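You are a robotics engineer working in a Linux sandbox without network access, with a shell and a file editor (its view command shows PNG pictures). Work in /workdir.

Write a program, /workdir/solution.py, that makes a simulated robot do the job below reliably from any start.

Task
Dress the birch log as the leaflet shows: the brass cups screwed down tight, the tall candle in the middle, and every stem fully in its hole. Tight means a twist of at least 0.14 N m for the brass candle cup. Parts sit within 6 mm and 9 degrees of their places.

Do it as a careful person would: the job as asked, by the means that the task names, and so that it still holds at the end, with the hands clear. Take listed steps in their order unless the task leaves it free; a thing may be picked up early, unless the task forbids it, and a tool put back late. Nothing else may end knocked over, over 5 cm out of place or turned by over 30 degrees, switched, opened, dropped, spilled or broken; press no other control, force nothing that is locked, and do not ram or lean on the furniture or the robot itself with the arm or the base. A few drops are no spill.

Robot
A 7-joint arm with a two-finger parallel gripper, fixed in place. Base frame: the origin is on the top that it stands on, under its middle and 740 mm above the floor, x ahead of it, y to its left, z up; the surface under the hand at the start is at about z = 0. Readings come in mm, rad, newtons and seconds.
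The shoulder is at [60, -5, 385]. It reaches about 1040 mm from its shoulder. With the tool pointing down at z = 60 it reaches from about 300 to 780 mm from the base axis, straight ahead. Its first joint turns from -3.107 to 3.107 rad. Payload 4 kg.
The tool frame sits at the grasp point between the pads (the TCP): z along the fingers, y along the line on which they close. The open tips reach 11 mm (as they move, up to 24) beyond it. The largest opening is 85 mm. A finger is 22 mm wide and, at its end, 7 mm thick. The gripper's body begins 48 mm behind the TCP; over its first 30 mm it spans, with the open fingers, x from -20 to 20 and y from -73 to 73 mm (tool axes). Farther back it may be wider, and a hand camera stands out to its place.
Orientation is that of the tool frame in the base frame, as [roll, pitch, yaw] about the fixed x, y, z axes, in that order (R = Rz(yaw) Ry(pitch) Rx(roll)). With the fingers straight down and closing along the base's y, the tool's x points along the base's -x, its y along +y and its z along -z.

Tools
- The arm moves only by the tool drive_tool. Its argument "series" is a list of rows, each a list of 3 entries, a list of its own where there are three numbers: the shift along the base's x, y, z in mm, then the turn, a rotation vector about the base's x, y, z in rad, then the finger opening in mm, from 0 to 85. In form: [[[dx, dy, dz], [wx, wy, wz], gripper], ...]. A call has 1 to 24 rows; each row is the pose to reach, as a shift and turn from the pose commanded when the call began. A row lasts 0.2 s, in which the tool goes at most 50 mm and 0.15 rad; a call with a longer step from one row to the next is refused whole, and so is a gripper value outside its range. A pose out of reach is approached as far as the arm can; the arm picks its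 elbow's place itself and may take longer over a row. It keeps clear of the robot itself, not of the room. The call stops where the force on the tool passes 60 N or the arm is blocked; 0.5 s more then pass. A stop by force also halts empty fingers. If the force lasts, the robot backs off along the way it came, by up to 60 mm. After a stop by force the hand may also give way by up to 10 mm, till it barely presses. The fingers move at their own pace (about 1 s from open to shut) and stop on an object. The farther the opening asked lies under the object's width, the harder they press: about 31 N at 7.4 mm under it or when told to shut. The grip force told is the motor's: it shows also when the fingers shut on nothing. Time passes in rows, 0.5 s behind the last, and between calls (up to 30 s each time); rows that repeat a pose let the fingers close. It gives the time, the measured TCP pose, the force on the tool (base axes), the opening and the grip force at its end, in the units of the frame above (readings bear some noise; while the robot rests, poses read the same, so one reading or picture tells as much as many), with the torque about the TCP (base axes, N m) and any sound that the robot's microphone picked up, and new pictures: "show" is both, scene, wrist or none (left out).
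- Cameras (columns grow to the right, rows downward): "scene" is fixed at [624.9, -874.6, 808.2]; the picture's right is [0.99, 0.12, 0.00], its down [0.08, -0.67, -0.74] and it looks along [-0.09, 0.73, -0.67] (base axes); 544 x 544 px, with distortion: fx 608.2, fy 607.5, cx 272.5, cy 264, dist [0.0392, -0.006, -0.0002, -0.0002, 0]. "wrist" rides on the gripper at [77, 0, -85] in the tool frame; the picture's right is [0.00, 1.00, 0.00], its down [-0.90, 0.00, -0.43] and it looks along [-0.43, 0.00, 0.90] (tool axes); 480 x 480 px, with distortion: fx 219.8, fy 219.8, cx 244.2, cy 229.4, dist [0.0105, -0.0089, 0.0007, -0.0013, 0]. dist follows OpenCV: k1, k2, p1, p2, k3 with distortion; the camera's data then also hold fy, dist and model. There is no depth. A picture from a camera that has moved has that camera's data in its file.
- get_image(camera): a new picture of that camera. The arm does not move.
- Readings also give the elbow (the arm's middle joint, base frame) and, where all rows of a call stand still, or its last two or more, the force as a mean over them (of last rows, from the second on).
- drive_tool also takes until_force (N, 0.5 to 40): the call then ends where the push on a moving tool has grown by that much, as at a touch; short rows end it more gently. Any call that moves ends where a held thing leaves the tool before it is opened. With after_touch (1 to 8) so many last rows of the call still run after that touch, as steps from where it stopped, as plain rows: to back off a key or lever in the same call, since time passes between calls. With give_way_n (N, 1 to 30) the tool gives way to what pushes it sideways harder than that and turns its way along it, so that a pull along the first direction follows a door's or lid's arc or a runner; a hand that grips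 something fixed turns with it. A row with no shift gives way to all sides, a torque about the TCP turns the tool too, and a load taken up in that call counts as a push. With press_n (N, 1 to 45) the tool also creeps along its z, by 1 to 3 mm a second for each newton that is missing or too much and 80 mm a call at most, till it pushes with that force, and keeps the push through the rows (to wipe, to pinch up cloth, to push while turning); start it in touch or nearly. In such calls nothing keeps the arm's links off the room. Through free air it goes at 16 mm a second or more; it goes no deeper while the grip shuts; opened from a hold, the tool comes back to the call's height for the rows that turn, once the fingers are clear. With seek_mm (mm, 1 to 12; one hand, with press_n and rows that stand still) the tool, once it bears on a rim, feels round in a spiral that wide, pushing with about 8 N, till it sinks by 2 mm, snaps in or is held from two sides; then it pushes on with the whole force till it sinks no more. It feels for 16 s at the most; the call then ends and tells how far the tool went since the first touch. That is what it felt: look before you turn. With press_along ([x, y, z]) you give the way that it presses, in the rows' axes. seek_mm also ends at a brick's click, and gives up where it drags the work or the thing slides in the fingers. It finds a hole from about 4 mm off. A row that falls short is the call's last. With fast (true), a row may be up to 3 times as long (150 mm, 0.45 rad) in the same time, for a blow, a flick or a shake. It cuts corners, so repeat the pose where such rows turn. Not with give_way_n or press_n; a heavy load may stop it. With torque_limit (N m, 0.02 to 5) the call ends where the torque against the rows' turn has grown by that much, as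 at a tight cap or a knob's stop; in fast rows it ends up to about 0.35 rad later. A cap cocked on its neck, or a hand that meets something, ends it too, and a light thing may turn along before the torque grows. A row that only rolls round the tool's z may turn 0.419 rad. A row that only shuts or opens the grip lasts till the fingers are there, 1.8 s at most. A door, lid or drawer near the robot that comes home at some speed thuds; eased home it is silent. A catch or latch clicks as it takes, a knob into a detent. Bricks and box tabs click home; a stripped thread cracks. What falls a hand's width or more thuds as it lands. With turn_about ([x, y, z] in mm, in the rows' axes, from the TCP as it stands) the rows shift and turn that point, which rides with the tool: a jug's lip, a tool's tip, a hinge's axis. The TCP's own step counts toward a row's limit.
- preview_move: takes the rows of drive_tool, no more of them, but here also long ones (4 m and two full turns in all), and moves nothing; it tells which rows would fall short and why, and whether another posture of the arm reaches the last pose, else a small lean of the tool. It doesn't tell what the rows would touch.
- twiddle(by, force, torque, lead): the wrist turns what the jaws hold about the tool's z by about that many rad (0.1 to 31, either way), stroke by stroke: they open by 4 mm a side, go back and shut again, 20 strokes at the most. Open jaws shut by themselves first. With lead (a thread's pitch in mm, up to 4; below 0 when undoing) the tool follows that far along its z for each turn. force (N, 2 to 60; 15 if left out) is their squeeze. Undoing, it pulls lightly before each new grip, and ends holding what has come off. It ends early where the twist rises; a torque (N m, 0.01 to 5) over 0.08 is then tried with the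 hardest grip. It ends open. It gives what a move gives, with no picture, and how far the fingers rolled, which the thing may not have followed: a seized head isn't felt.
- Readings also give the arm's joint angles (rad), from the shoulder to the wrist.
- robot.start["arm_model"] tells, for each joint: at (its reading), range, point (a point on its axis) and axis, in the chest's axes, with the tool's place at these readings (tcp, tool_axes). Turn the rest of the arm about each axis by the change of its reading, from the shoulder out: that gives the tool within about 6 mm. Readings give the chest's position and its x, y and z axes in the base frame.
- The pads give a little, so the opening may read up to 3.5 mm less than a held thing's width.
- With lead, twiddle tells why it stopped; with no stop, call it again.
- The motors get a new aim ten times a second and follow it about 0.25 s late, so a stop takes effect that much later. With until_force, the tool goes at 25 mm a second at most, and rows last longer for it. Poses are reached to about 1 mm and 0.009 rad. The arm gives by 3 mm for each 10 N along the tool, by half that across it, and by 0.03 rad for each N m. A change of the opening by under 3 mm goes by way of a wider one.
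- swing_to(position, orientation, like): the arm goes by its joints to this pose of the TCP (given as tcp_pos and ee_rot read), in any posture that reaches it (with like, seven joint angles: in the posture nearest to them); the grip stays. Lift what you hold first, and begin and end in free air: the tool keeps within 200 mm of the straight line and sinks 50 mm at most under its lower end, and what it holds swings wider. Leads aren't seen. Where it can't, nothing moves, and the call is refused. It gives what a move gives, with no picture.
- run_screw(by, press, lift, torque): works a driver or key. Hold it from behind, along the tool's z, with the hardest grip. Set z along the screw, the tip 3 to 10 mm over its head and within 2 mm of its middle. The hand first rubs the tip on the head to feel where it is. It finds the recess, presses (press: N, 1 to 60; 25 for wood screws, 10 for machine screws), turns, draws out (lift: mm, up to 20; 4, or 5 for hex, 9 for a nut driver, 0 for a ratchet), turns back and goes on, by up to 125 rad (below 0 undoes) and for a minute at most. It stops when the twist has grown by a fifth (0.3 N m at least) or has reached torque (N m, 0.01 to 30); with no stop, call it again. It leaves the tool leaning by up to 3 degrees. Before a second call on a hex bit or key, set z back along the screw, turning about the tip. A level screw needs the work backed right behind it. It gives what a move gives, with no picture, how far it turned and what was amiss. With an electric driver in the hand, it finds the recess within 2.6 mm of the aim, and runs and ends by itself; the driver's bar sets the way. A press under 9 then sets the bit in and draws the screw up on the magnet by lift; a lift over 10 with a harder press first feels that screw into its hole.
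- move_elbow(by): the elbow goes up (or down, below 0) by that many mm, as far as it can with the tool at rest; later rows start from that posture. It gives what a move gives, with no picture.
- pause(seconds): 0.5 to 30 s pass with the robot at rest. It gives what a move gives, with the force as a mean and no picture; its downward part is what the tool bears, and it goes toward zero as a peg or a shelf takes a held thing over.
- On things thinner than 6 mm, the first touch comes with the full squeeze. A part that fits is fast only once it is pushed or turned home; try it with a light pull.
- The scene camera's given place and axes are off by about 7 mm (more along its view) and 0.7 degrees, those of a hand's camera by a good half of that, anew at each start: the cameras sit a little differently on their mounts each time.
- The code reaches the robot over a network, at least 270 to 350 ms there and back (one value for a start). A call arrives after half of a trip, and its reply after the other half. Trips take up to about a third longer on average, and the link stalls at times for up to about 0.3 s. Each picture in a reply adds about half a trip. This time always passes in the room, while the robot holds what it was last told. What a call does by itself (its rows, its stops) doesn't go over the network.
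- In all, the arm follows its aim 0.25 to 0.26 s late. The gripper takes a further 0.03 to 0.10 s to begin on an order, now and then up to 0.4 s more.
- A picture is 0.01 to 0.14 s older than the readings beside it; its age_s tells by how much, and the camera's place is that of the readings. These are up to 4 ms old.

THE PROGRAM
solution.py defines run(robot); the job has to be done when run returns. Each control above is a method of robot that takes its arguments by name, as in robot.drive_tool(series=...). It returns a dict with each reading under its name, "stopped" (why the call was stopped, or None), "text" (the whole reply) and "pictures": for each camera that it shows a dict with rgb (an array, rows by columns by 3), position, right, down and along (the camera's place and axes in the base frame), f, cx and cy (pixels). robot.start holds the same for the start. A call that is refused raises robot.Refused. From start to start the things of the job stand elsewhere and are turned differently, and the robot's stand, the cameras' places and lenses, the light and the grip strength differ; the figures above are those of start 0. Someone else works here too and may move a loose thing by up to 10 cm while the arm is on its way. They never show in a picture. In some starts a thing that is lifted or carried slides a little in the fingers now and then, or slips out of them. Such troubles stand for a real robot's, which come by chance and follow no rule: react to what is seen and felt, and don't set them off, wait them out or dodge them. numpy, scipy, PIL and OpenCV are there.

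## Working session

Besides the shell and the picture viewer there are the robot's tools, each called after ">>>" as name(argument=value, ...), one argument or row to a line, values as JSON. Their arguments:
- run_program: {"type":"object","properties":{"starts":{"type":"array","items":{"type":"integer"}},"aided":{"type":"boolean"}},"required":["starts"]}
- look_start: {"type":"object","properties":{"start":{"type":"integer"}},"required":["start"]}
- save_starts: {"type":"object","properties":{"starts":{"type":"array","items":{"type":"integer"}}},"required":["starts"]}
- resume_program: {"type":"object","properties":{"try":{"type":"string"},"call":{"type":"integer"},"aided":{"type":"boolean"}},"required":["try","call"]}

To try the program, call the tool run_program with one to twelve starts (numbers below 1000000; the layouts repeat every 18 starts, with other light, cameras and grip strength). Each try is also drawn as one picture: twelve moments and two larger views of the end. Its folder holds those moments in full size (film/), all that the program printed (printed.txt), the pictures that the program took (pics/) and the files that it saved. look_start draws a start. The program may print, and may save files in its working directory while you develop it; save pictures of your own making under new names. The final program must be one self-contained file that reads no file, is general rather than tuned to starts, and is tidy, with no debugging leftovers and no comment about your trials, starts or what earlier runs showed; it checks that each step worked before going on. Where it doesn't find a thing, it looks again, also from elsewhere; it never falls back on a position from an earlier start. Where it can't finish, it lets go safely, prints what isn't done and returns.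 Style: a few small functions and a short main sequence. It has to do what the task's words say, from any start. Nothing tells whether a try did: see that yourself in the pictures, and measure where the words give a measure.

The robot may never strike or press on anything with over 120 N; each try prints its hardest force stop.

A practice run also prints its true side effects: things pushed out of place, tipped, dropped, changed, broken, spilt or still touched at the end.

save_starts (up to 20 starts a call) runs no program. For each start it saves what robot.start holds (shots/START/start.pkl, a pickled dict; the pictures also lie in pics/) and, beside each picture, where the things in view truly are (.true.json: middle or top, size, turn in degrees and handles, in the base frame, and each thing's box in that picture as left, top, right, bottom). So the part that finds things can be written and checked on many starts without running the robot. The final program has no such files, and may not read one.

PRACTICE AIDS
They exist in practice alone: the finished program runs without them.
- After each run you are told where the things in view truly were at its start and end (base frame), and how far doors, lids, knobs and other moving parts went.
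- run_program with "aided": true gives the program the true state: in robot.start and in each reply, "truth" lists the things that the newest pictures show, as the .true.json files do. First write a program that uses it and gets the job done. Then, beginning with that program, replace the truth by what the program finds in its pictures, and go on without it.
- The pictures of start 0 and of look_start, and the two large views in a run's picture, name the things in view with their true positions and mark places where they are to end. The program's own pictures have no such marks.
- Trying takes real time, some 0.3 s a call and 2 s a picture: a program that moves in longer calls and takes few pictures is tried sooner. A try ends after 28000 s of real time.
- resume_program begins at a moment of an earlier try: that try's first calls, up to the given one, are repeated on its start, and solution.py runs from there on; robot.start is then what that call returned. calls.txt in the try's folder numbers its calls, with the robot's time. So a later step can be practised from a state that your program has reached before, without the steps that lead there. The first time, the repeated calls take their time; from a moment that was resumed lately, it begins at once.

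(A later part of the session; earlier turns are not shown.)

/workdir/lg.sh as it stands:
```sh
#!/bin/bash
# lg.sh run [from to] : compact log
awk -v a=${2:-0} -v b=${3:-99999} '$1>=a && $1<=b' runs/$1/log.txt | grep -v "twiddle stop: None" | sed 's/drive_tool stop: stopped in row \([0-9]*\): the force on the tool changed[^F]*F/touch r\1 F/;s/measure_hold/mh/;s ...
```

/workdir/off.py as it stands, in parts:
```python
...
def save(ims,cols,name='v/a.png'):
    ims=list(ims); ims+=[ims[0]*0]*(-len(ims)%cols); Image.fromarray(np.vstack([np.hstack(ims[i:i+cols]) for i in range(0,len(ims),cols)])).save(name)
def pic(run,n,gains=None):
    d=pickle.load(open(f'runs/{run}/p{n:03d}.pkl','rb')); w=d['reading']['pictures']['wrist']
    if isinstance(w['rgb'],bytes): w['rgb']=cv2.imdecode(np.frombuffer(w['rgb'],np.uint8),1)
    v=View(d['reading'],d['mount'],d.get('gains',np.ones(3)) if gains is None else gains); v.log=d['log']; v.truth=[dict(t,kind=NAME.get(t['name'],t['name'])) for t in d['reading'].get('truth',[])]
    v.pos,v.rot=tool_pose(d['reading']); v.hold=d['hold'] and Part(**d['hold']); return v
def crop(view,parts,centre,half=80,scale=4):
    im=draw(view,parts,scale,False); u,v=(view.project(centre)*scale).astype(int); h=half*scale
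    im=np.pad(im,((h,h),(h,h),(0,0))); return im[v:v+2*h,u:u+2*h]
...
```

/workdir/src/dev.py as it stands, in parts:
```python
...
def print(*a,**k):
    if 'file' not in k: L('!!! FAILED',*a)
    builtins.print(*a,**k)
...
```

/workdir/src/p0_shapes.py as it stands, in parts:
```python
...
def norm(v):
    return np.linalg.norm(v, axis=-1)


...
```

```bash
cd /workdir && cp -r src src_024
./lg.sh 024_start116 1600 2480 | grep -v "fit_log" | cut -c1-150; echo ======; ./lg.sh 024_start135 100 1560 | grep -v "fit_log\|twiddle" | awk '$1<200 || $1>540'
```

```text
1610 p164 clasp True asked 39.0 gap 45.3 F 20.8
1614 p164 take [-0.2,0.0,10.7] ang70 sk0
1624 p165 mh 0.79 [1.4,-1.2,11.5] ang70 sk-1 e[0.8,-1.0,0.5] tilt70+0 yaw+4
1629 p166 mh 0.88 [2.0,-0.5,11.2] ang70 sk0 e[1.6,-0.4,-0.4] tilt39+1 yaw-4
1631 p166 bring_to score 6.4 gap 60 lean 34 yz 0.21
1633 p166 touch r13 F [0.1, -0.4, 0.1] z 140.2 gap 45.3
1636 p166 advance depth 4.9
1640 p166 touch r11 F [0.4, -0.6, 1.8] z 122.5 gap 45.3
1643 p166 touch r3 F [0.1, -0.2, 1.0] z 122.6 gap 45.3
1645 p166 press_home 23.2 of 29.1
1658 p169 seated pine seat5 fit out 1.2 like 0.80 T [-1.9,-0.8,0.8] tilt 43
1658 p169 cg pine [359.3,441.1,23.6] 1.5 [0.0,0.0,10.4] ang70 sk-0 gap72.0 lean21 
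1670 p172 lc 0.88 e[1.1,-1.6,-0.3] tilt89-2 yaw-1
1670 p172 cg pine [359.6,440.3,23.6] 3.4 [0.0,0.0,10.4] ang70 sk-0 gap72.0 lean19 
1681 p175 at e[1.1,-1.8,0.1] tilt89-1 yaw-1
1692 p175 clasp True asked 39.0 gap 45.6 F 21.1
1696 p175 take [-0.8,0.0,10.2] ang70 sk-0
1698 p176 mh 0.81 [-0.8,-0.7,10.3] ang70 sk-1 e[0.7,-0.9,0.9] tilt70-0 yaw-5
1703 p177 mh 0.95 [0.2,-0.9,10.4] ang70 sk-1 e[1.1,-0.5,1.5] tilt41-1 yaw-15
1705 p177 bring_to score 6.7 gap 60 lean 31 yz 0.10
1707 p177 touch r13 F [-0.1, 0.8, -1.7] z 138.0 gap 45.6
1710 p177 advance depth 5.0
1714 p177 touch r12 F [0.3, 1.7, -1.3] z 120.4 gap 45.6
1717 p177 touch r4 F [0.7, 1.4, -0.2] z 120.3 gap 45.6
1719 p177 press_home 23.2 of 29.0
1732 p180 seated pine seat6 fit out 1.9 like 0.88 T [-2.1,-0.8,1.0] tilt 43
1732 p180 cg rose [738.2,531.7,21.6] -2.0 [0.0,0.0,10.3] ang105 sk-0 gap73.0 lean32 MOVE
1746 p183 lc 0.85 e[-0.5,-1.7,-0.2] tilt72-2 yaw-158
1746 p183 cg rose [737.7,529.8,21.5] -2.0 [0.0,0.0,10.3] ang105 sk-0 gap73.0 lean35 MOVE
1759 p186 at e[-0.3,-2.0,-0.2] tilt72-2 yaw-158
1768 p186 clasp True asked 43.5 gap 48.4 F 14.7
1773 p186 take [0.1,0.0,11.0] ang105 sk-0
1787 p186 touch r9 F [-0.8, 0.5, 0.9] z 31.7 gap 48.4
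1793 p186 set_down [-245.2,423.3,22.6]
1793 p186 cg rose [-245.2,423.3,22.6] 3.0 [0.0,0.0,10.3] ang70 sk-0 gap73.0 lean9 
1804 p189 lc 0.81 e[0.8,1.2,-0.2] tilt73-3 yaw-164
1804 p189 cg rose [-249.4,424.4,21.5] 2.9 [0.0,0.0,10.3] ang70 sk-0 gap73.0 lean9 
1815 p192 at e[2.3,1.4,-0.2] tilt73-3 yaw-160
1826 p192 clasp True asked 43.5 gap 48.8 F 13.5
1830 p192 take [0.4,-0.0,10.4] ang70 sk0
1834 p193 mh 0.89 [0.7,0.7,10.4] ang71 sk-0 e[1.2,-0.2,-0.9] tilt73-2 yaw-168
1839 p194 mh 0.84 [0.5,0.2,10.4] ang70 sk-1 e[0.7,0.0,-0.0] tilt48-3 yaw-156
1841 p194 bring_to score 7.3 gap 61 lean 26 yz -0.00
1847 p194 advance depth 9.0
1850 p194 touch r8 F [-1.5, 1.8, -0.8] z 103.9 gap 48.4
1852 p194 touch r3 F [-1.1, 0.8, 0.6] z 103.9 gap 48.4
1854 p194 press_home 17.3 of 25.0
1867 p197 seated rose seat7 fit out 3.2 like 0.76 T [-0.7,0.3,3.0] tilt 48
1867 p197 cg cone [562.6,50.7,19.8] -1.8 [0.0,0.0,15.9] ang70 sk-0 gap61.6 lean35 
1888 p200 lc 0.80 e[-0.9,-0.3,0.6] tilt108-4 yaw-4
1888 p200 cg cone [562.5,50.6,19.5] -1.3 [0.0,0.0,15.9] ang70 sk-0 gap61.6 lean33 
1906 p203 at e[-0.7,-0.4,1.0] tilt108-3 yaw-3
1989 p203 clasp True asked 37.0 gap 37.6 F 1.5
1997 p203 take [-0.4,0.0,16.4] ang70 sk0
2003 p203 elbow 54 44.39999999999998
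2005 p204 mh 0.94 [-0.1,-0.1,16.5] ang70 sk-0 e[0.5,0.2,-1.0] tilt72-2 yaw+4
2010 p205 mh 0.91 [-0.3,-0.3,16.1] ang70 sk0 e[-0.3,-0.4,-1.6] tilt47-3 yaw-18
2013 p205 bring_to score 1.6 gap 50 lean 41 yz 0.45
2019 p205 advance depth 9.9
2026 p205 press_home 23.2 of 24.1
2040 p208 seated cone seat8 fit out 1.3 like 0.89 T [-0.5,0.5,0.3] tilt 48
2040 p208 cg cone [504.7,429.9,18.6] -2.7 [0.0,0.0,11.9] ang75 sk25 gap80.61782177833148 lean9 MOVE
2055 p210 lc 0.93 e[1.4,-1.4,-0.2] tilt80-2 yaw+2
2055 p210 cg cone [505.1,429.8,18.6] -2.0 [0.0,0.0,11.9] ang75 sk50 gap85 lean2 MOVE
2077 p213 at e[0.3,-1.3,0.1] tilt80-2 yaw+3
2087 p213 HEARD crash
2192 p213 clasp False asked 35.1 gap 35.2 F 0.0
2196 p213 !!! FAILED 2196 s: the fingers did not get the cone.
2240 p226 survey ta0.94 sh0.93 sh0.92 be0.72 be0.63 co0.42 table [650.0,405.0] [0.82 0.84 0.9 ] n=6
2240 p226 cg cone [507.0,423.3,21.2] 4.7 [0.0,0.0,11.9] ang50 sk-0 gap61.6 lean18 
2282 p228 lc 0.46 e[289.4,160.2,-38.8] tilt48+103 yaw+44
2282 p228 cg cone [513.9,420.1,30.8] -3.8 [0.0,0.0,11.9] ang150 sk-0 gap61.6 lean19 MOVE
2306 p231 at e[293.8,158.9,-37.6] tilt48+106 yaw+31
2374 p231 clasp False asked 35.4 gap 34.8 F 0.1
2377 p231 !!! FAILED 2378 s: the fingers did not get the cone.
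2420 p244 survey sh0.94 sh0.93 ta0.93 be0.72 be0.67 co0.55 table [650.0,405.0] [0.82 0.84 0.9 ] n=6
2420 p244 cg cone [504.7,424.2,23.0] -2.0 [0.0,0.0,11.9] ang120 sk-0 gap61.6 lean2 MOVE
2463 p247 !!! FAILED 2464 s: the cone is not where it was.
======
 100 p16 cg cup [31.6,433.4,25.0] 7.3 [0.0,0.0,14.8] ang0 sk-0 gap53.0 lean0 
 112 p19 lc 0.98 e[0.1,0.1,-0.0] tilt0+0 yaw+0
 112 p19 cg cup [32.1,433.1,25.0] 7.3 [0.0,0.0,14.8] ang0 sk-0 gap53.0 lean0 
 125 p22 at e[0.0,0.2,0.0] tilt0+0 yaw+0
 135 p22 clasp True asked 23.5 gap 28.9 F 22.4
 137 p22 drive_tool stop: stopped in row 7: the held thing left the tool; the commanded pose is F [-1.1, -0.5, 0.4] z 20
 140 p22 !!! FAILED 140 s: the cup slipped out of the fingers.
 191 p35 survey sh0.93 sh0.93 be0.92 ta0.91 be0.90 cu0.95 cu0.92 cu0.82 pi0.85 pi0.75 pi0.66 pi0.60 co0.88 co0.66 ro0.86
 191 p35 cg cup [159.4,545.3,25.0] 4.8 [0.0,0.0,14.8] ang0 sk-0 gap53.0 lean0 
 567 p53 seated cup seat1 fit out -0.8 like 0.90 T [-0.4,-0.3,0.0] tilt 0
 567 p53 cg cup [3.6,415.7,15.9] -99.0 [0.0,0.0,14.8] ang0 sk-0 gap0 leanFalse 
 567 p53 !!! FAILED 567 s: there is no good way to grip the cup.
 614 p66 survey sh0.93 sh0.93 be0.92 ta0.91 be0.89 cu0.82 pi0.87 pi0.75 pi0.69 pi0.58 co0.83 co0.65 ro0.85 table [645.0,
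 614 p66 cg cup [3.9,415.4,15.9] -99.0 [0.0,0.0,14.8] ang0 sk-0 gap0 leanFalse 
 614 p66 !!! FAILED 614 s: there is no good way to grip the cup.
 684 p79 survey be0.92 sh0.92 sh0.91 ta0.93 be0.81 cu0.78 pi0.88 pi0.75 pi0.75 pi0.74 co0.81 co0.67 ro0.87 table [645.0,
 684 p79 cg cup [10.0,418.4,25.0] 7.2 [0.0,0.0,14.8] ang0 sk-0 gap53.0 lean0 
 723 p79 elbow 89 81.5
 733 p82 lc 0.89 e[0.2,-0.0,-1.4] tilt58+44 yaw-78
 733 p82 cg cup [4.9,414.2,15.9] -99.0 [0.0,0.0,14.8] ang0 sk-0 gap0 leanFalse 
 733 p82 !!! FAILED 733 s: there is no good way to grip the cup.
 783 p95 survey ta0.95 be0.92 sh0.91 sh0.90 be0.76 cu0.69 pi0.87 pi0.75 pi0.75 pi0.71 co0.83 co0.67 ro0.86 table [645.0,
 783 p95 cg cup [3.7,416.9,15.9] -99.0 [0.0,0.0,14.8] ang0 sk-0 gap0 leanFalse 
 783 p95 !!! FAILED 783 s: there is no good way to grip the cup.
 853 p108 survey sh0.93 sh0.92 be0.91 ta0.91 be0.89 cu0.84 pi0.87 pi0.82 pi0.74 pi0.65 co0.83 co0.65 ro0.83 table [645.0
 853 p108 cg cup [3.7,416.2,15.9] -99.0 [0.0,0.0,14.8] ang0 sk-0 gap0 leanFalse 
 853 p108 !!! FAILED 853 s: there is no good way to grip the cup.
 923 p121 survey ta0.94 sh0.93 sh0.92 be0.88 be0.83 cu0.78 pi0.87 pi0.75 pi0.72 pi0.70 co0.80 co0.72 ro0.88 table [645.0
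 923 p121 cg cup [4.2,416.0,15.9] -99.0 [0.0,0.0,14.8] ang0 sk-0 gap0 leanFalse 
 923 p121 !!! FAILED 924 s: there is no good way to grip the cup.
 992 p134 survey sh0.94 be0.92 sh0.92 ta0.91 be0.89 cu0.86 pi0.88 pi0.78 pi0.74 pi0.70 co0.79 co0.67 ro0.85 table [645.0
 992 p134 cg cup [3.7,415.7,15.9] -99.0 [0.0,0.0,14.8] ang0 sk-0 gap0 leanFalse 
 992 p134 !!! FAILED 993 s: there is no good way to grip the cup.
1062 p147 survey ta0.93 sh0.91 sh0.91 be0.89 be0.85 cu0.66 pi0.86 pi0.77 pi0.73 pi0.72 co0.82 co0.65 ro0.86 table [645.0
1062 p147 cg cup [15.3,419.8,15.9] -2.0 [0.0,0.0,18.8] ang-60 sk-0 gap53.0 lean41 MOVE
1109 p150 lc 0.61 e[-1.9,-1.0,-1.5] tilt58+44 yaw+52
1109 p150 cg cup [16.8,416.2,15.9] -2.0 [0.0,0.0,18.8] ang-60 sk-0 gap53.0 lean41 MOVE
1120 p152 at e[-1.9,0.2,1.6] tilt58+44 yaw+63
1130 p152 clasp True asked 23.5 gap 35.9 F 37.5
1134 p152 take [0.8,0.0,18.9] ang-60 sk0
1141 p152 elbow 250 250.00000000000006
1151 p152 touch r4 F [-0.2, 0.8, -0.1] z 38.1 gap 35.9
1156 p152 set_down [-1.2,501.2,29.3]
1156 p152 cg cup [-1.2,501.2,29.3] 7.3 [0.0,0.0,14.8] ang0 sk-0 gap53.0 lean0 
1170 p155 lc 0.92 e[-5.3,89.0,-2.0] tilt58-58 yaw-149
1170 p155 cg cup [5.7,508.0,25.0] 7.3 [0.0,0.0,14.8] ang0 sk-0 gap53.0 lean0 
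1182 p158 at e[-4.7,88.4,-2.0] tilt58-58 yaw+78
1193 p158 clasp True asked 23.5 gap 37.3 F 37.7
1198 p158 take [-0.0,-0.0,15.5] ang-0 sk-0
1203 p159 mh 0.69 [1.1,2.0,16.0] ang-0 sk-0 e[-0.0,1.5,0.6] tilt180-180 yaw-38
1208 p160 mh 0.88 [1.6,-0.6,16.3] ang-0 sk0 e[0.9,-0.7,0.8] tilt180-180 yaw+154
1210 p160 bring_to score 8.0 gap 41 lean 0 yz -0.00
1210 p160 !!! FAILED 1211 s: the cup lies ask in the fingers.
1225 p160 touch r12 F [0.8, -0.2, 0.1] z 40.3 gap 37.3
1232 p160 set_down [0.4,501.2,24.0]
1283 p173 survey sh0.93 sh0.93 ta0.92 be0.91 be0.89 cu0.90 pi0.87 pi0.74 pi0.69 pi0.67 co0.80 co0.66 ro0.82 table [645.0
1283 p173 cg cup [0.2,501.8,25.0] 7.3 [0.0,0.0,14.8] ang0 sk-0 gap53.0 lean0 
1330 p176 lc 0.94 e[-0.0,-0.6,-0.0] tilt180-180 yaw+80
1330 p176 cg cup [1.0,500.4,25.0] 7.3 [0.0,0.0,14.8] ang0 sk-0 gap53.0 lean0 
1342 p179 at e[0.4,-1.0,0.0] tilt180-180 yaw-70
1353 p179 clasp True asked 23.5 gap 37.6 F 37.8
1358 p179 take [-0.7,0.0,16.0] ang0 sk0
1363 p180 mh 0.71 [0.6,1.5,16.6] ang0 sk-0 e[0.1,1.6,0.5] tilt179-179 yaw+72
1367 p181 mh 0.87 [0.8,0.4,16.8] ang0 sk0 e[1.1,0.5,0.9] tilt179-179 yaw+140
1369 p181 bring_to score 8.0 gap 41 lean 0 yz -0.00
1369 p181 !!! FAILED 1370 s: the cup lies ask in the fingers.
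1383 p181 touch r12 F [-0.4, -0.9, 0.5] z 40.9 gap 37.6
1391 p181 set_down [-0.9,499.7,24.1]
1439 p194 survey ta0.94 sh0.93 sh0.92 be0.91 be0.86 cu0.92 pi0.86 pi0.70 pi0.67 pi0.66 co0.81 co0.67 ro0.87 table [645.0
1439 p194 cg cup [-1.7,499.5,25.0] 7.3 [0.0,0.0,14.8] ang0 sk-0 gap53.0 lean0 
1488 p197 lc 0.93 e[0.2,-0.8,0.0] tilt180-180 yaw+84
1488 p197 cg cup [-0.8,498.2,25.0] 7.3 [0.0,0.0,14.8] ang0 sk-0 gap53.0 lean0 
1500 p200 at e[0.8,-1.0,-0.0] tilt180-180 yaw-119
1511 p200 clasp True asked 23.5 gap 38.1 F 37.2
1515 p200 take [-0.6,-0.0,15.7] ang-0 sk-0
1520 p201 mh 0.73 [1.0,2.0,16.4] ang-0 sk0 e[0.4,2.1,1.0] tilt179-179 yaw-129
1525 p202 mh 0.90 [0.5,-0.3,16.4] ang-0 sk-0 e[0.5,-0.1,0.6] tilt179-178 yaw-23
1527 p202 bring_to score 8.0 gap 41 lean 0 yz 0.00
1527 p202 !!! FAILED 1527 s: the cup lies ask in the fingers.
1540 p202 touch r7 F [0.6, 0.0, 1.2] z 41.5 gap 37.1
1546 p202 set_down [-0.9,498.9,25.1]
1548 p202 !!! FAILED The job is not finished.
1548 p202 !!! FAILED Not done: the cup at 88 mm from the middle of the log.
1548 p202 !!! FAILED Not done: the pine at -142 mm from the middle of the log.
1548 p202 !!! FAILED Not done: the pine at 142 mm from the middle of the log.
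1548 p202 !!! FAILED Not done: the pine at -50 mm from the middle of the log.
1548 p202 !!! FAILED Not done: the pine at 50 mm from the middle of the log.
1548 p202 !!! FAILED Not done: the rose at 0 mm from the middle of the log.
1548 p202 !!! FAILED Not done: the cone at -56 mm from the middle of the log.
1548 p202 !!! FAILED Not done: the cone at 56 mm from the middle of the log.
1548 p202 !!! FAILED Not done: the berry at -110 mm from the middle of the log.
1548 p202 !!! FAILED Not done: the berry at 110 mm from the middle of the log.
1548 p202 !!! FAILED Not done: the tall candle at 0 mm from the middle of the log.
1548 p202 !!! FAILED Not done: the short candle at -88 mm from the middle of the log.
1548 p202 !!! FAILED Not done: the short candle at 88 mm from the middle of the log.
1548 p202 end
```

```bash
cd /workdir && export OMP_NUM_THREADS=1 && python3 -c "
from off import *
ims=[]
for n in (20,21,22,80,81,82,148,150,151,152,174,175,176,177,178,179):
    v=pic('024_start135',n); t=min((t for t in v.truth if t['kind']=='cup'),key=lambda t:norm(np.array(t['centre'])-(10,440,17)))
    print(n,t['centre'],t['tilt'],t['yaw'],t['size'])
    ims.append(cv2.putText(crop(v,[],np.array(t['centre'],float),40,4).copy(),str(n),(2,20),0,.7,(255,255,0),1))
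save(ims,6)
"
```

```text
20 [32.0, 433.0, 17.0] 0 25.0 [38.0, 38.0, 34.0]
21 [32.0, 433.0, 17.0] 0 25.0 [38.0, 38.0, 34.0]
22 [32.0, 433.0, 17.0] 0 25.0 [38.0, 38.0, 34.0]
80 [11.0, 419.0, 19.0] 58 25.0 [38.0, 38.0, 34.0]
81 [11.0, 419.0, 19.0] 58 25.0 [38.0, 38.0, 34.0]
82 [11.0, 419.0, 19.0] 58 25.0 [38.0, 38.0, 34.0]
148 [11.0, 419.0, 19.0] 58 25.0 [38.0, 38.0, 34.0]
150 [11.0, 419.0, 19.0] 58 25.0 [38.0, 38.0, 34.0]
151 [11.0, 419.0, 19.0] 58 25.0 [38.0, 38.0, 34.0]
152 [11.0, 419.0, 19.0] 58 25.0 [38.0, 38.0, 34.0]
174 [1.0, 501.0, 17.0] 180 -23.0 [38.0, 38.0, 34.0]
175 [1.0, 501.0, 17.0] 180 -23.0 [38.0, 38.0, 34.0]
176 [1.0, 501.0, 17.0] 180 -23.0 [38.0, 38.0, 34.0]
177 [1.0, 501.0, 17.0] 180 -23.0 [38.0, 38.0, 34.0]
178 [1.0, 501.0, 17.0] 180 -23.0 [38.0, 38.0, 34.0]
179 [1.0, 501.0, 17.0] 180 -23.0 [38.0, 38.0, 34.0]
```

View /workdir/v/a.png

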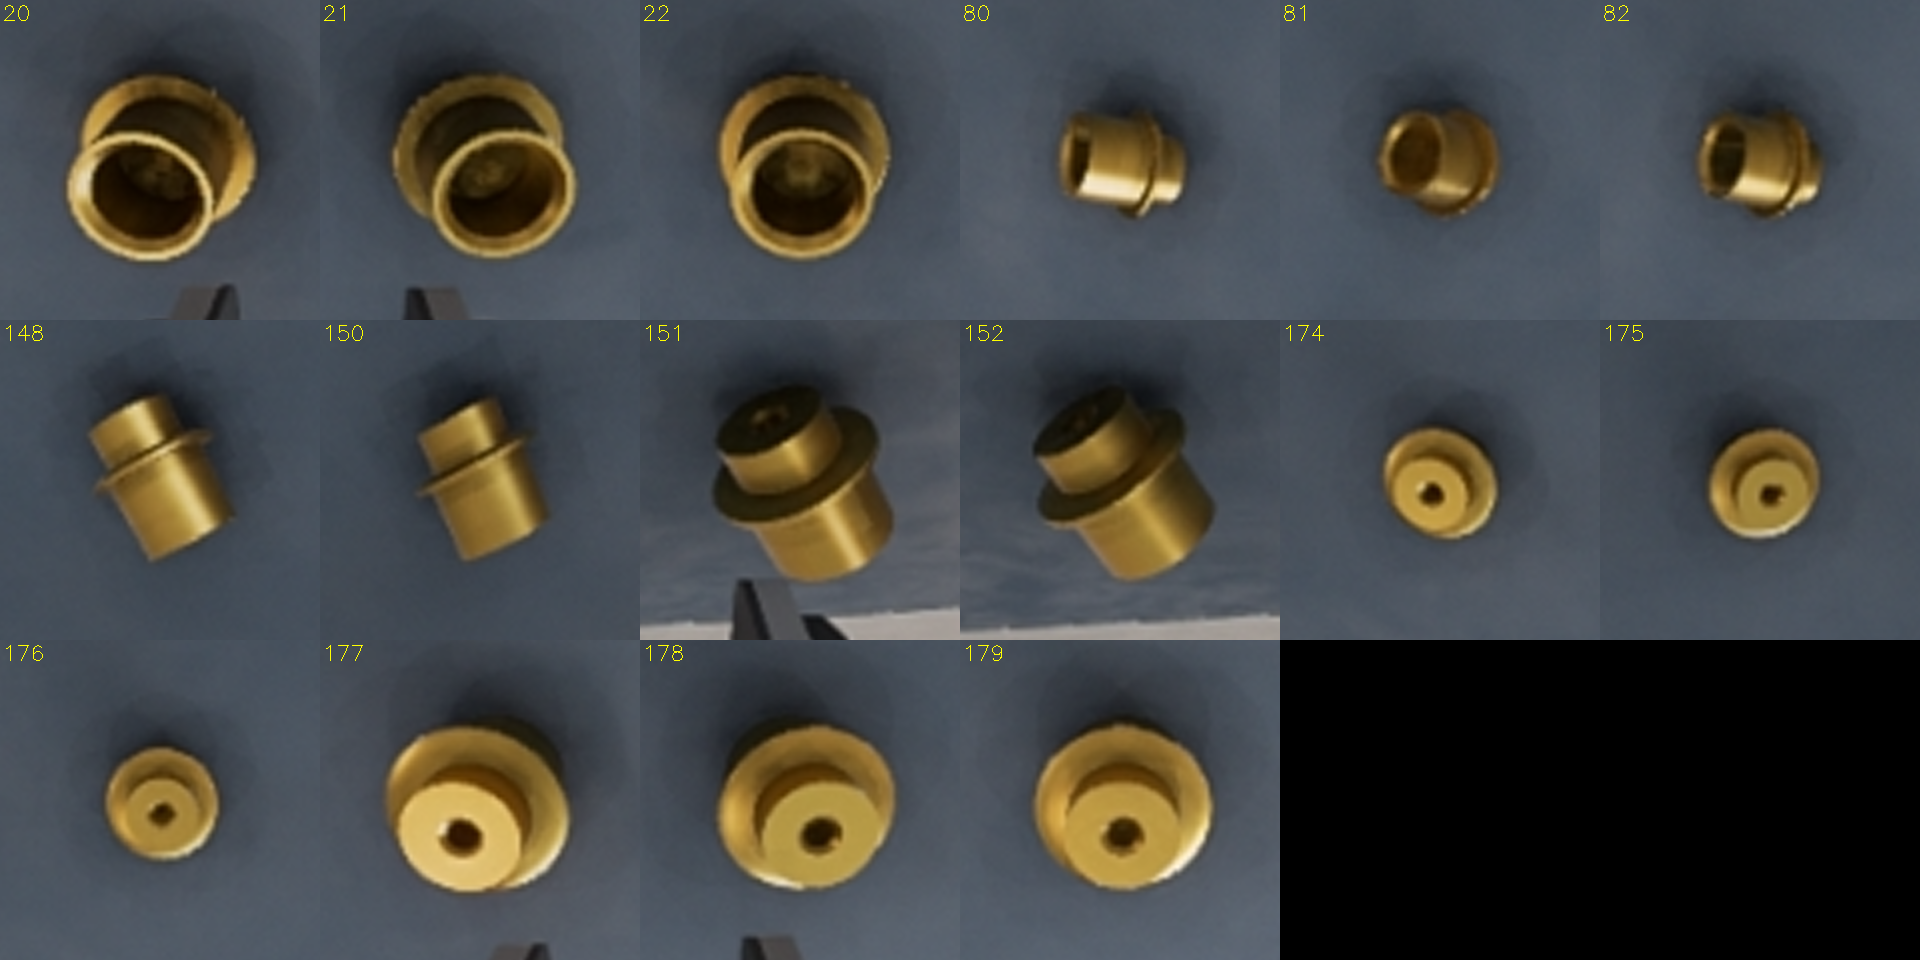

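```bash
cd /workdir && wc -l src/*.py && cat src/p0_shapes.py && cat build.py ed.py
```

```text
   82 src/dev.py
   24 src/ex2.py
   32 src/ex3.py
   28 src/ex4.py
   36 src/ex5.py
    4 src/ex6.py
  257 src/p0_shapes.py
  429 src/p1_vision.py
  252 src/p2_planner.py
  508 src/p3_robot.py
 1652 total
"""Dress the birch log as the leaflet shows. Lengths are in mm, in the base frame unless noted."""
from contextlib import suppress
from dataclasses import dataclass

import cv2
import numpy as np
from scipy import ndimage
from scipy.optimize import least_squares
from scipy.spatial.transform import Rotation

X, Y, Z = np.eye(3)
RANDOM = np.random.default_rng(0)


class Failed(Exception):
    """A step did not work."""


# ---------------------------------------------------------------- geometry

def norm(v):
    return np.linalg.norm(v, axis=-1)


def dot(a, b):
    return (a * b).sum(-1, keepdims=True)


def unit(v):
    return v / (norm(v)[..., None] + 1e-9)


def turn(axis, angle):
    """Rotation matrices about one axis, for any array of angles."""
    vectors = np.multiply.outer(angle, axis)
    return Rotation.from_rotvec(vectors.reshape(-1, 3)).as_matrix().reshape(*vectors.shape, 3)


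def frame(z, hint):
    """The frame with this z whose x is nearest to the hint."""
    x = unit(hint - z * (z @ hint) + 1e-6 * np.cross(z, [1, 2, 3]))
    return np.array([x, np.cross(z, x), z]).T


def leaning(degrees, towards):
    return np.cos(np.radians(degrees)) * Z + np.sin(np.radians(degrees)) * towards


def placed(pose, points):
    """Points of a thing that stands at pose (x, y, yaw), in the base frame."""
    pose = np.asarray(pose)
    return points @ turn(Z, -pose[..., 2]) + (pose * [1, 1, 0])[..., None, :]


def local(pose, points):
    return (points - pose * [1, 1, 0]) @ turn(Z, pose[2])


# ---------------------------------------------------------------- the things

@dataclass
class Shape:
    """A part that is round about its axis. Stations count from the end that goes in first."""
    colour: str
    profile: list       # (station, radius) of the body
    stem: str           # colour of the stem, which reaches up to the body
    middle: float       # station where it is gripped
    width: float        # width there
    rest: float         # tilt in degrees when it lies on the table
    brittle: bool = False

    @property
    def bulk(self):
        """The profile with the needles, scales and petals that stand out of it."""
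        return np.array(self.profile) + [0, 1.8 * bool(self.stem)]


STEM_RADIUS = 2.9
SHAPES = {
    'cup': Shape('brass', [(0, 11), (10.5, 19), (12, 19), (34, 14.3)], '', 25, 29, 102),
    'tall candle': Shape('red', [(0, 10.3), (118, 10.3), (130, 2.5)], '', 100, 21, 90),
    'short candle': Shape('red', [(0, 10.3), (78, 10.3), (90, 2.5)], '', 63, 21, 90),
    'pine': Shape('green', [(45, 3), (53, 11), (65, 19.3), (79, 21.8), (94, 20.3), (113, 8.5), (118.5, 1)],
                  'brown', 80, 48, 89),
    'berry': Shape('red', [(48.5, 3.5), (52.5, 11.3), (58, 16), (66, 17.3), (74, 15.4), (80, 11), (84, 3.5)],
                   'brown', 66, 37, 77),
    'cone': Shape('brown', [(42, 9.5), (48.5, 15), (57, 17), (70, 15.4), (84, 9), (91, 2)],
                  'brown', 58, 37.6, 108, brittle=True),
    'rose': Shape('white', [(43, 9), (49.5, 15.2), (57.5, 19.5), (71, 22.6), (79, 20.5), (85, 10)],
                  'green', 62, 49, 72),
}

LOG_TOP, LOG_HALF, FLAT_HALF, LOG_RADIUS, LOG_AXIS = 75.2, 165, 26.5, 48, 35
HOLE_DEPTH, STUD_TOP, CUP_SEAT, SOCKET_DEPTH = 28, 85, 76, 20
HOLDER_HALF, HOLDER_TOP, SOCKET_FLOOR = 101, 32, 8
LEAFLET_HALF, LEAFLET_TOP, LEAFLET_LEAN = 210, 266, 30


@dataclass(eq=False)
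class Part:
    kind: str
    tip: np.ndarray
    axis: np.ndarray
    sunk: bool = False  # its tip is hidden in a hole

    @property
    def shape(self):
        return SHAPES[self.kind]

    @property
    def middle(self):
        return self.tip + self.shape.middle * self.axis

    def moved(self, shift, rot=np.eye(3)):
        return Part(self.kind, shift + rot @ self.tip, rot @ self.axis)

    def seen_from(self, position, rot):
        return self.moved(-rot.T @ position, rot.T)

    def distance(self, points):
        """Distance of points from the part's surface, below zero inside it."""
        station = (points - self.tip) @ self.axis
        radius = np.sqrt(np.maximum(np.square(points - self.tip).sum(-1) - station ** 2, 0))
        normals = np.array([f(np.linspace(0, np.pi, 13)) for f in (np.cos, np.sin)])
        body = (np.stack([station, radius], -1) @ normals - (self.shape.bulk @ normals).max(0)).max(-1)
        beyond = station - station.clip(0, self.shape.middle)
        return np.minimum(body, np.hypot(radius, beyond) - STEM_RADIUS)


def seat(kind, mouth, axis=Z):
    return Part(kind, np.array(mouth, float), axis)


# The leaflet's steps in their order. Each seat is the mouth and axis of a hole, stud or cup, in
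# the log's frame: x runs along the log and the five front holes face -y.
SEATS = (
    [seat('cup', (x, 0, STUD_TOP)) for x in (0, -88, 88)]
    + [seat('pine', (142 * side, 0, LOG_TOP), leaning(40, side * X)) for side in (-1, 1)]
    + [seat('pine', (x, 30.7, 71.9), leaning(40, Y)) for x in (-50, 50)]
    + [seat(kind, (x, -33.8, 69.1), leaning(45, -Y)) for kind, x in
       [('rose', 0), ('cone', -56), ('cone', 56), ('berry', -110), ('berry', 110)]]
    + [seat(kind, (x, 0, CUP_SEAT + 34)) for kind, x in
       [('tall candle', 0), ('short candle', -88), ('short candle', 88)]])
HOLES = [s for s in SEATS if s.shape.stem]


def depth_of(seat):
    return HOLE_DEPTH if seat.shape.stem else STUD_TOP - CUP_SEAT if seat.kind == 'cup' else SOCKET_DEPTH


def home_of(seat):
    """A part that sits fully home in its seat."""
    return seat.moved(-depth_of(seat) * seat.axis)


def on_log(log, part):
    return part.moved(log * [1, 1, 0], turn(Z, log[2]))


# ---------------------------------------------------------------- the hand

CAMERA = np.array([77.0, 0, -85])


def finger_reach(gap):
    """How far the fingertips stand beyond the TCP."""
    return np.sqrt(57.5 ** 2 - (gap / 2 - 5.5) ** 2) - 33


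def finger_blocks(gap):
    """The fingers and the palm as blocks of eight corners in the tool frame, from the tips back."""
    end, y = finger_reach(gap), gap / 2
    cuts = [(end, y, y + 7.7, 11), (end - 6, y, y + 7.7, 11), (end - 7, y, y + 13.7, 11),
            (end - 37, y, y + 13.7, 11), (end - 45, y, y + 31, 13.5),
            (-48, min(y + 5, 30), max(y + 31, 52), 19), (-49, 0, max(y + 31, 52), 19),
            (-68, 0, max(y + 28, 63), 19), (-98, 0, max(y + 22, 42), 19)]
    return np.array([[(sx * half, side * edge, z) for z, *edges, half in pair for edge in edges for sx in (-1, 1)]
                     for pair in zip(cuts, cuts[1:]) for side in (-1, 1)])


# ---------------------------------------------------------------- the room

def box_distance(points, low, high):
    outside = np.maximum(np.array(low) - points, points - np.array(high))
    return norm(np.maximum(outside, 0)) + np.minimum(outside.max(-1), 0)


def post_distance(points, x, y, radius, top):
    return np.maximum(norm(points[..., :2] - (x, y)) - radius, points[..., 2] - top)


def log_distance(points):
    """Distance from the log, for points in its own frame."""
    x, y, z = np.moveaxis(points, -1, 0)
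    return np.maximum.reduce([np.hypot(y, z - LOG_AXIS) - LOG_RADIUS, z - LOG_TOP, abs(x) - LOG_HALF])


def nearest(parts, points):
    distances = np.full(points.shape[:-1], 150.0)
    for part in parts:
        close = np.square(points - part.middle).sum(-1) < 220 ** 2
        distances[close] = np.minimum(distances[close], part.distance(points[close]))
    return distances


def in_sight(parts, eye, points):
    """Which of the points no part hides from eye."""
    return nearest(parts, points + np.linspace(0.02, 0.9, 30)[:, None, None] * (eye - points)).min(0) > 2


class Room:
    """What stands where. Poses are (x, y, yaw)."""

    def __init__(self):
        self.log = self.holder = self.rack = self.leaflet = self.table = self.table_half = None
        self.loose = []     # parts that lie about
        self.done = []      # seats that have their part

    def fixed_distance(self, points, floor=0):
        """Distance of points from the table, the robot's stand and the big things."""
        distances = [points[..., 2] - floor, box_distance(points, (-90, -130, 55), (120, 215, 100)),
                     post_distance(points, 0, 0, 105, 100), post_distance(points, 60, 0, 55, 440),
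                     post_distance(points, -58, 168, 45, 2000)]
        if self.leaflet is None:
            return np.minimum.reduce(distances + [points[..., 2] - LEAFLET_TOP, 680 - norm(points[..., :2])])
        x, y, z = np.moveaxis(local(self.leaflet, points), -1, 0)
        face = z * np.sin(np.radians(LEAFLET_LEAN)) - (y + 5) * np.cos(np.radians(LEAFLET_LEAN))
        half = HOLDER_HALF
        distances += [self.table_half[1] - local(self.table, points)[..., 1],
                      np.maximum.reduce([abs(x) - LEAFLET_HALF, face, z - LEAFLET_TOP]),
                      log_distance(local(self.log, points)),
                      box_distance(local(self.holder, points), (-half, -half, 0), (half, half, HOLDER_TOP))]
        if self.rack is not None:
            distances.append(box_distance(local(self.rack, points), (-78, -23, 0), (78, 23, 28)))
        return np.minimum.reduce(distances)

    def table_margin(self, points):
        return (self.table_half - abs(local(self.table, points)[..., :2])).min(-1)

    def over_holder(self, point):
        return abs(local(self.holder, point)[:2]).max() < HOLDER_HALF

    def foot_height(self, part):
        """How high an upright part stands: cups stand on things, stems and candles in their holes."""
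        if part.kind == 'cup':
            over_log = (abs(local(self.log, part.middle)[:2]) < (LOG_HALF, FLAT_HALF)).all()
            return LOG_TOP if over_log else HOLDER_TOP * self.over_holder(part.middle)
        off_rack = self.rack is not None and norm(local(self.rack, part.tip)[:2]) > 105
        return 0 if 'candle' in part.kind and off_rack else SOCKET_FLOOR

    def mounted(self, but=None):
        return [on_log(self.log, home_of(seat)) for seat in self.done if seat is not but]

    def distance(self, points, but=None, floor=0):
        """Distance of points from everything, but for one loose part or the part in one seat."""
        parts = [part for part in self.loose if part is not but] + self.mounted(but)
        return np.minimum(self.fixed_distance(points, floor), nearest(parts, points))
import glob,sys
main=''.join(open(f).read() for f in sorted(glob.glob('/workdir/src/p*.py')))
open('/workdir/main.py','w').write(main)
if len(sys.argv)>1:
    open('/workdir/solution.py','w').write(main+''.join('\n\n'+open(f'/workdir/src/{n}.py').read() for n in sys.argv[1:] if n!='final'))
def sub(f,a,b):
    f={'0':'src/p0_shapes.py','1':'src/p1_vision.py','2':'src/p2_planner.py','3':'src/p3_robot.py','d':'src/dev.py'}.get(f,f)
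    s=open(f).read(); assert s.count(a)==1,(f,a,s.count(a)); open(f,'w').write(s.replace(a,b))
```

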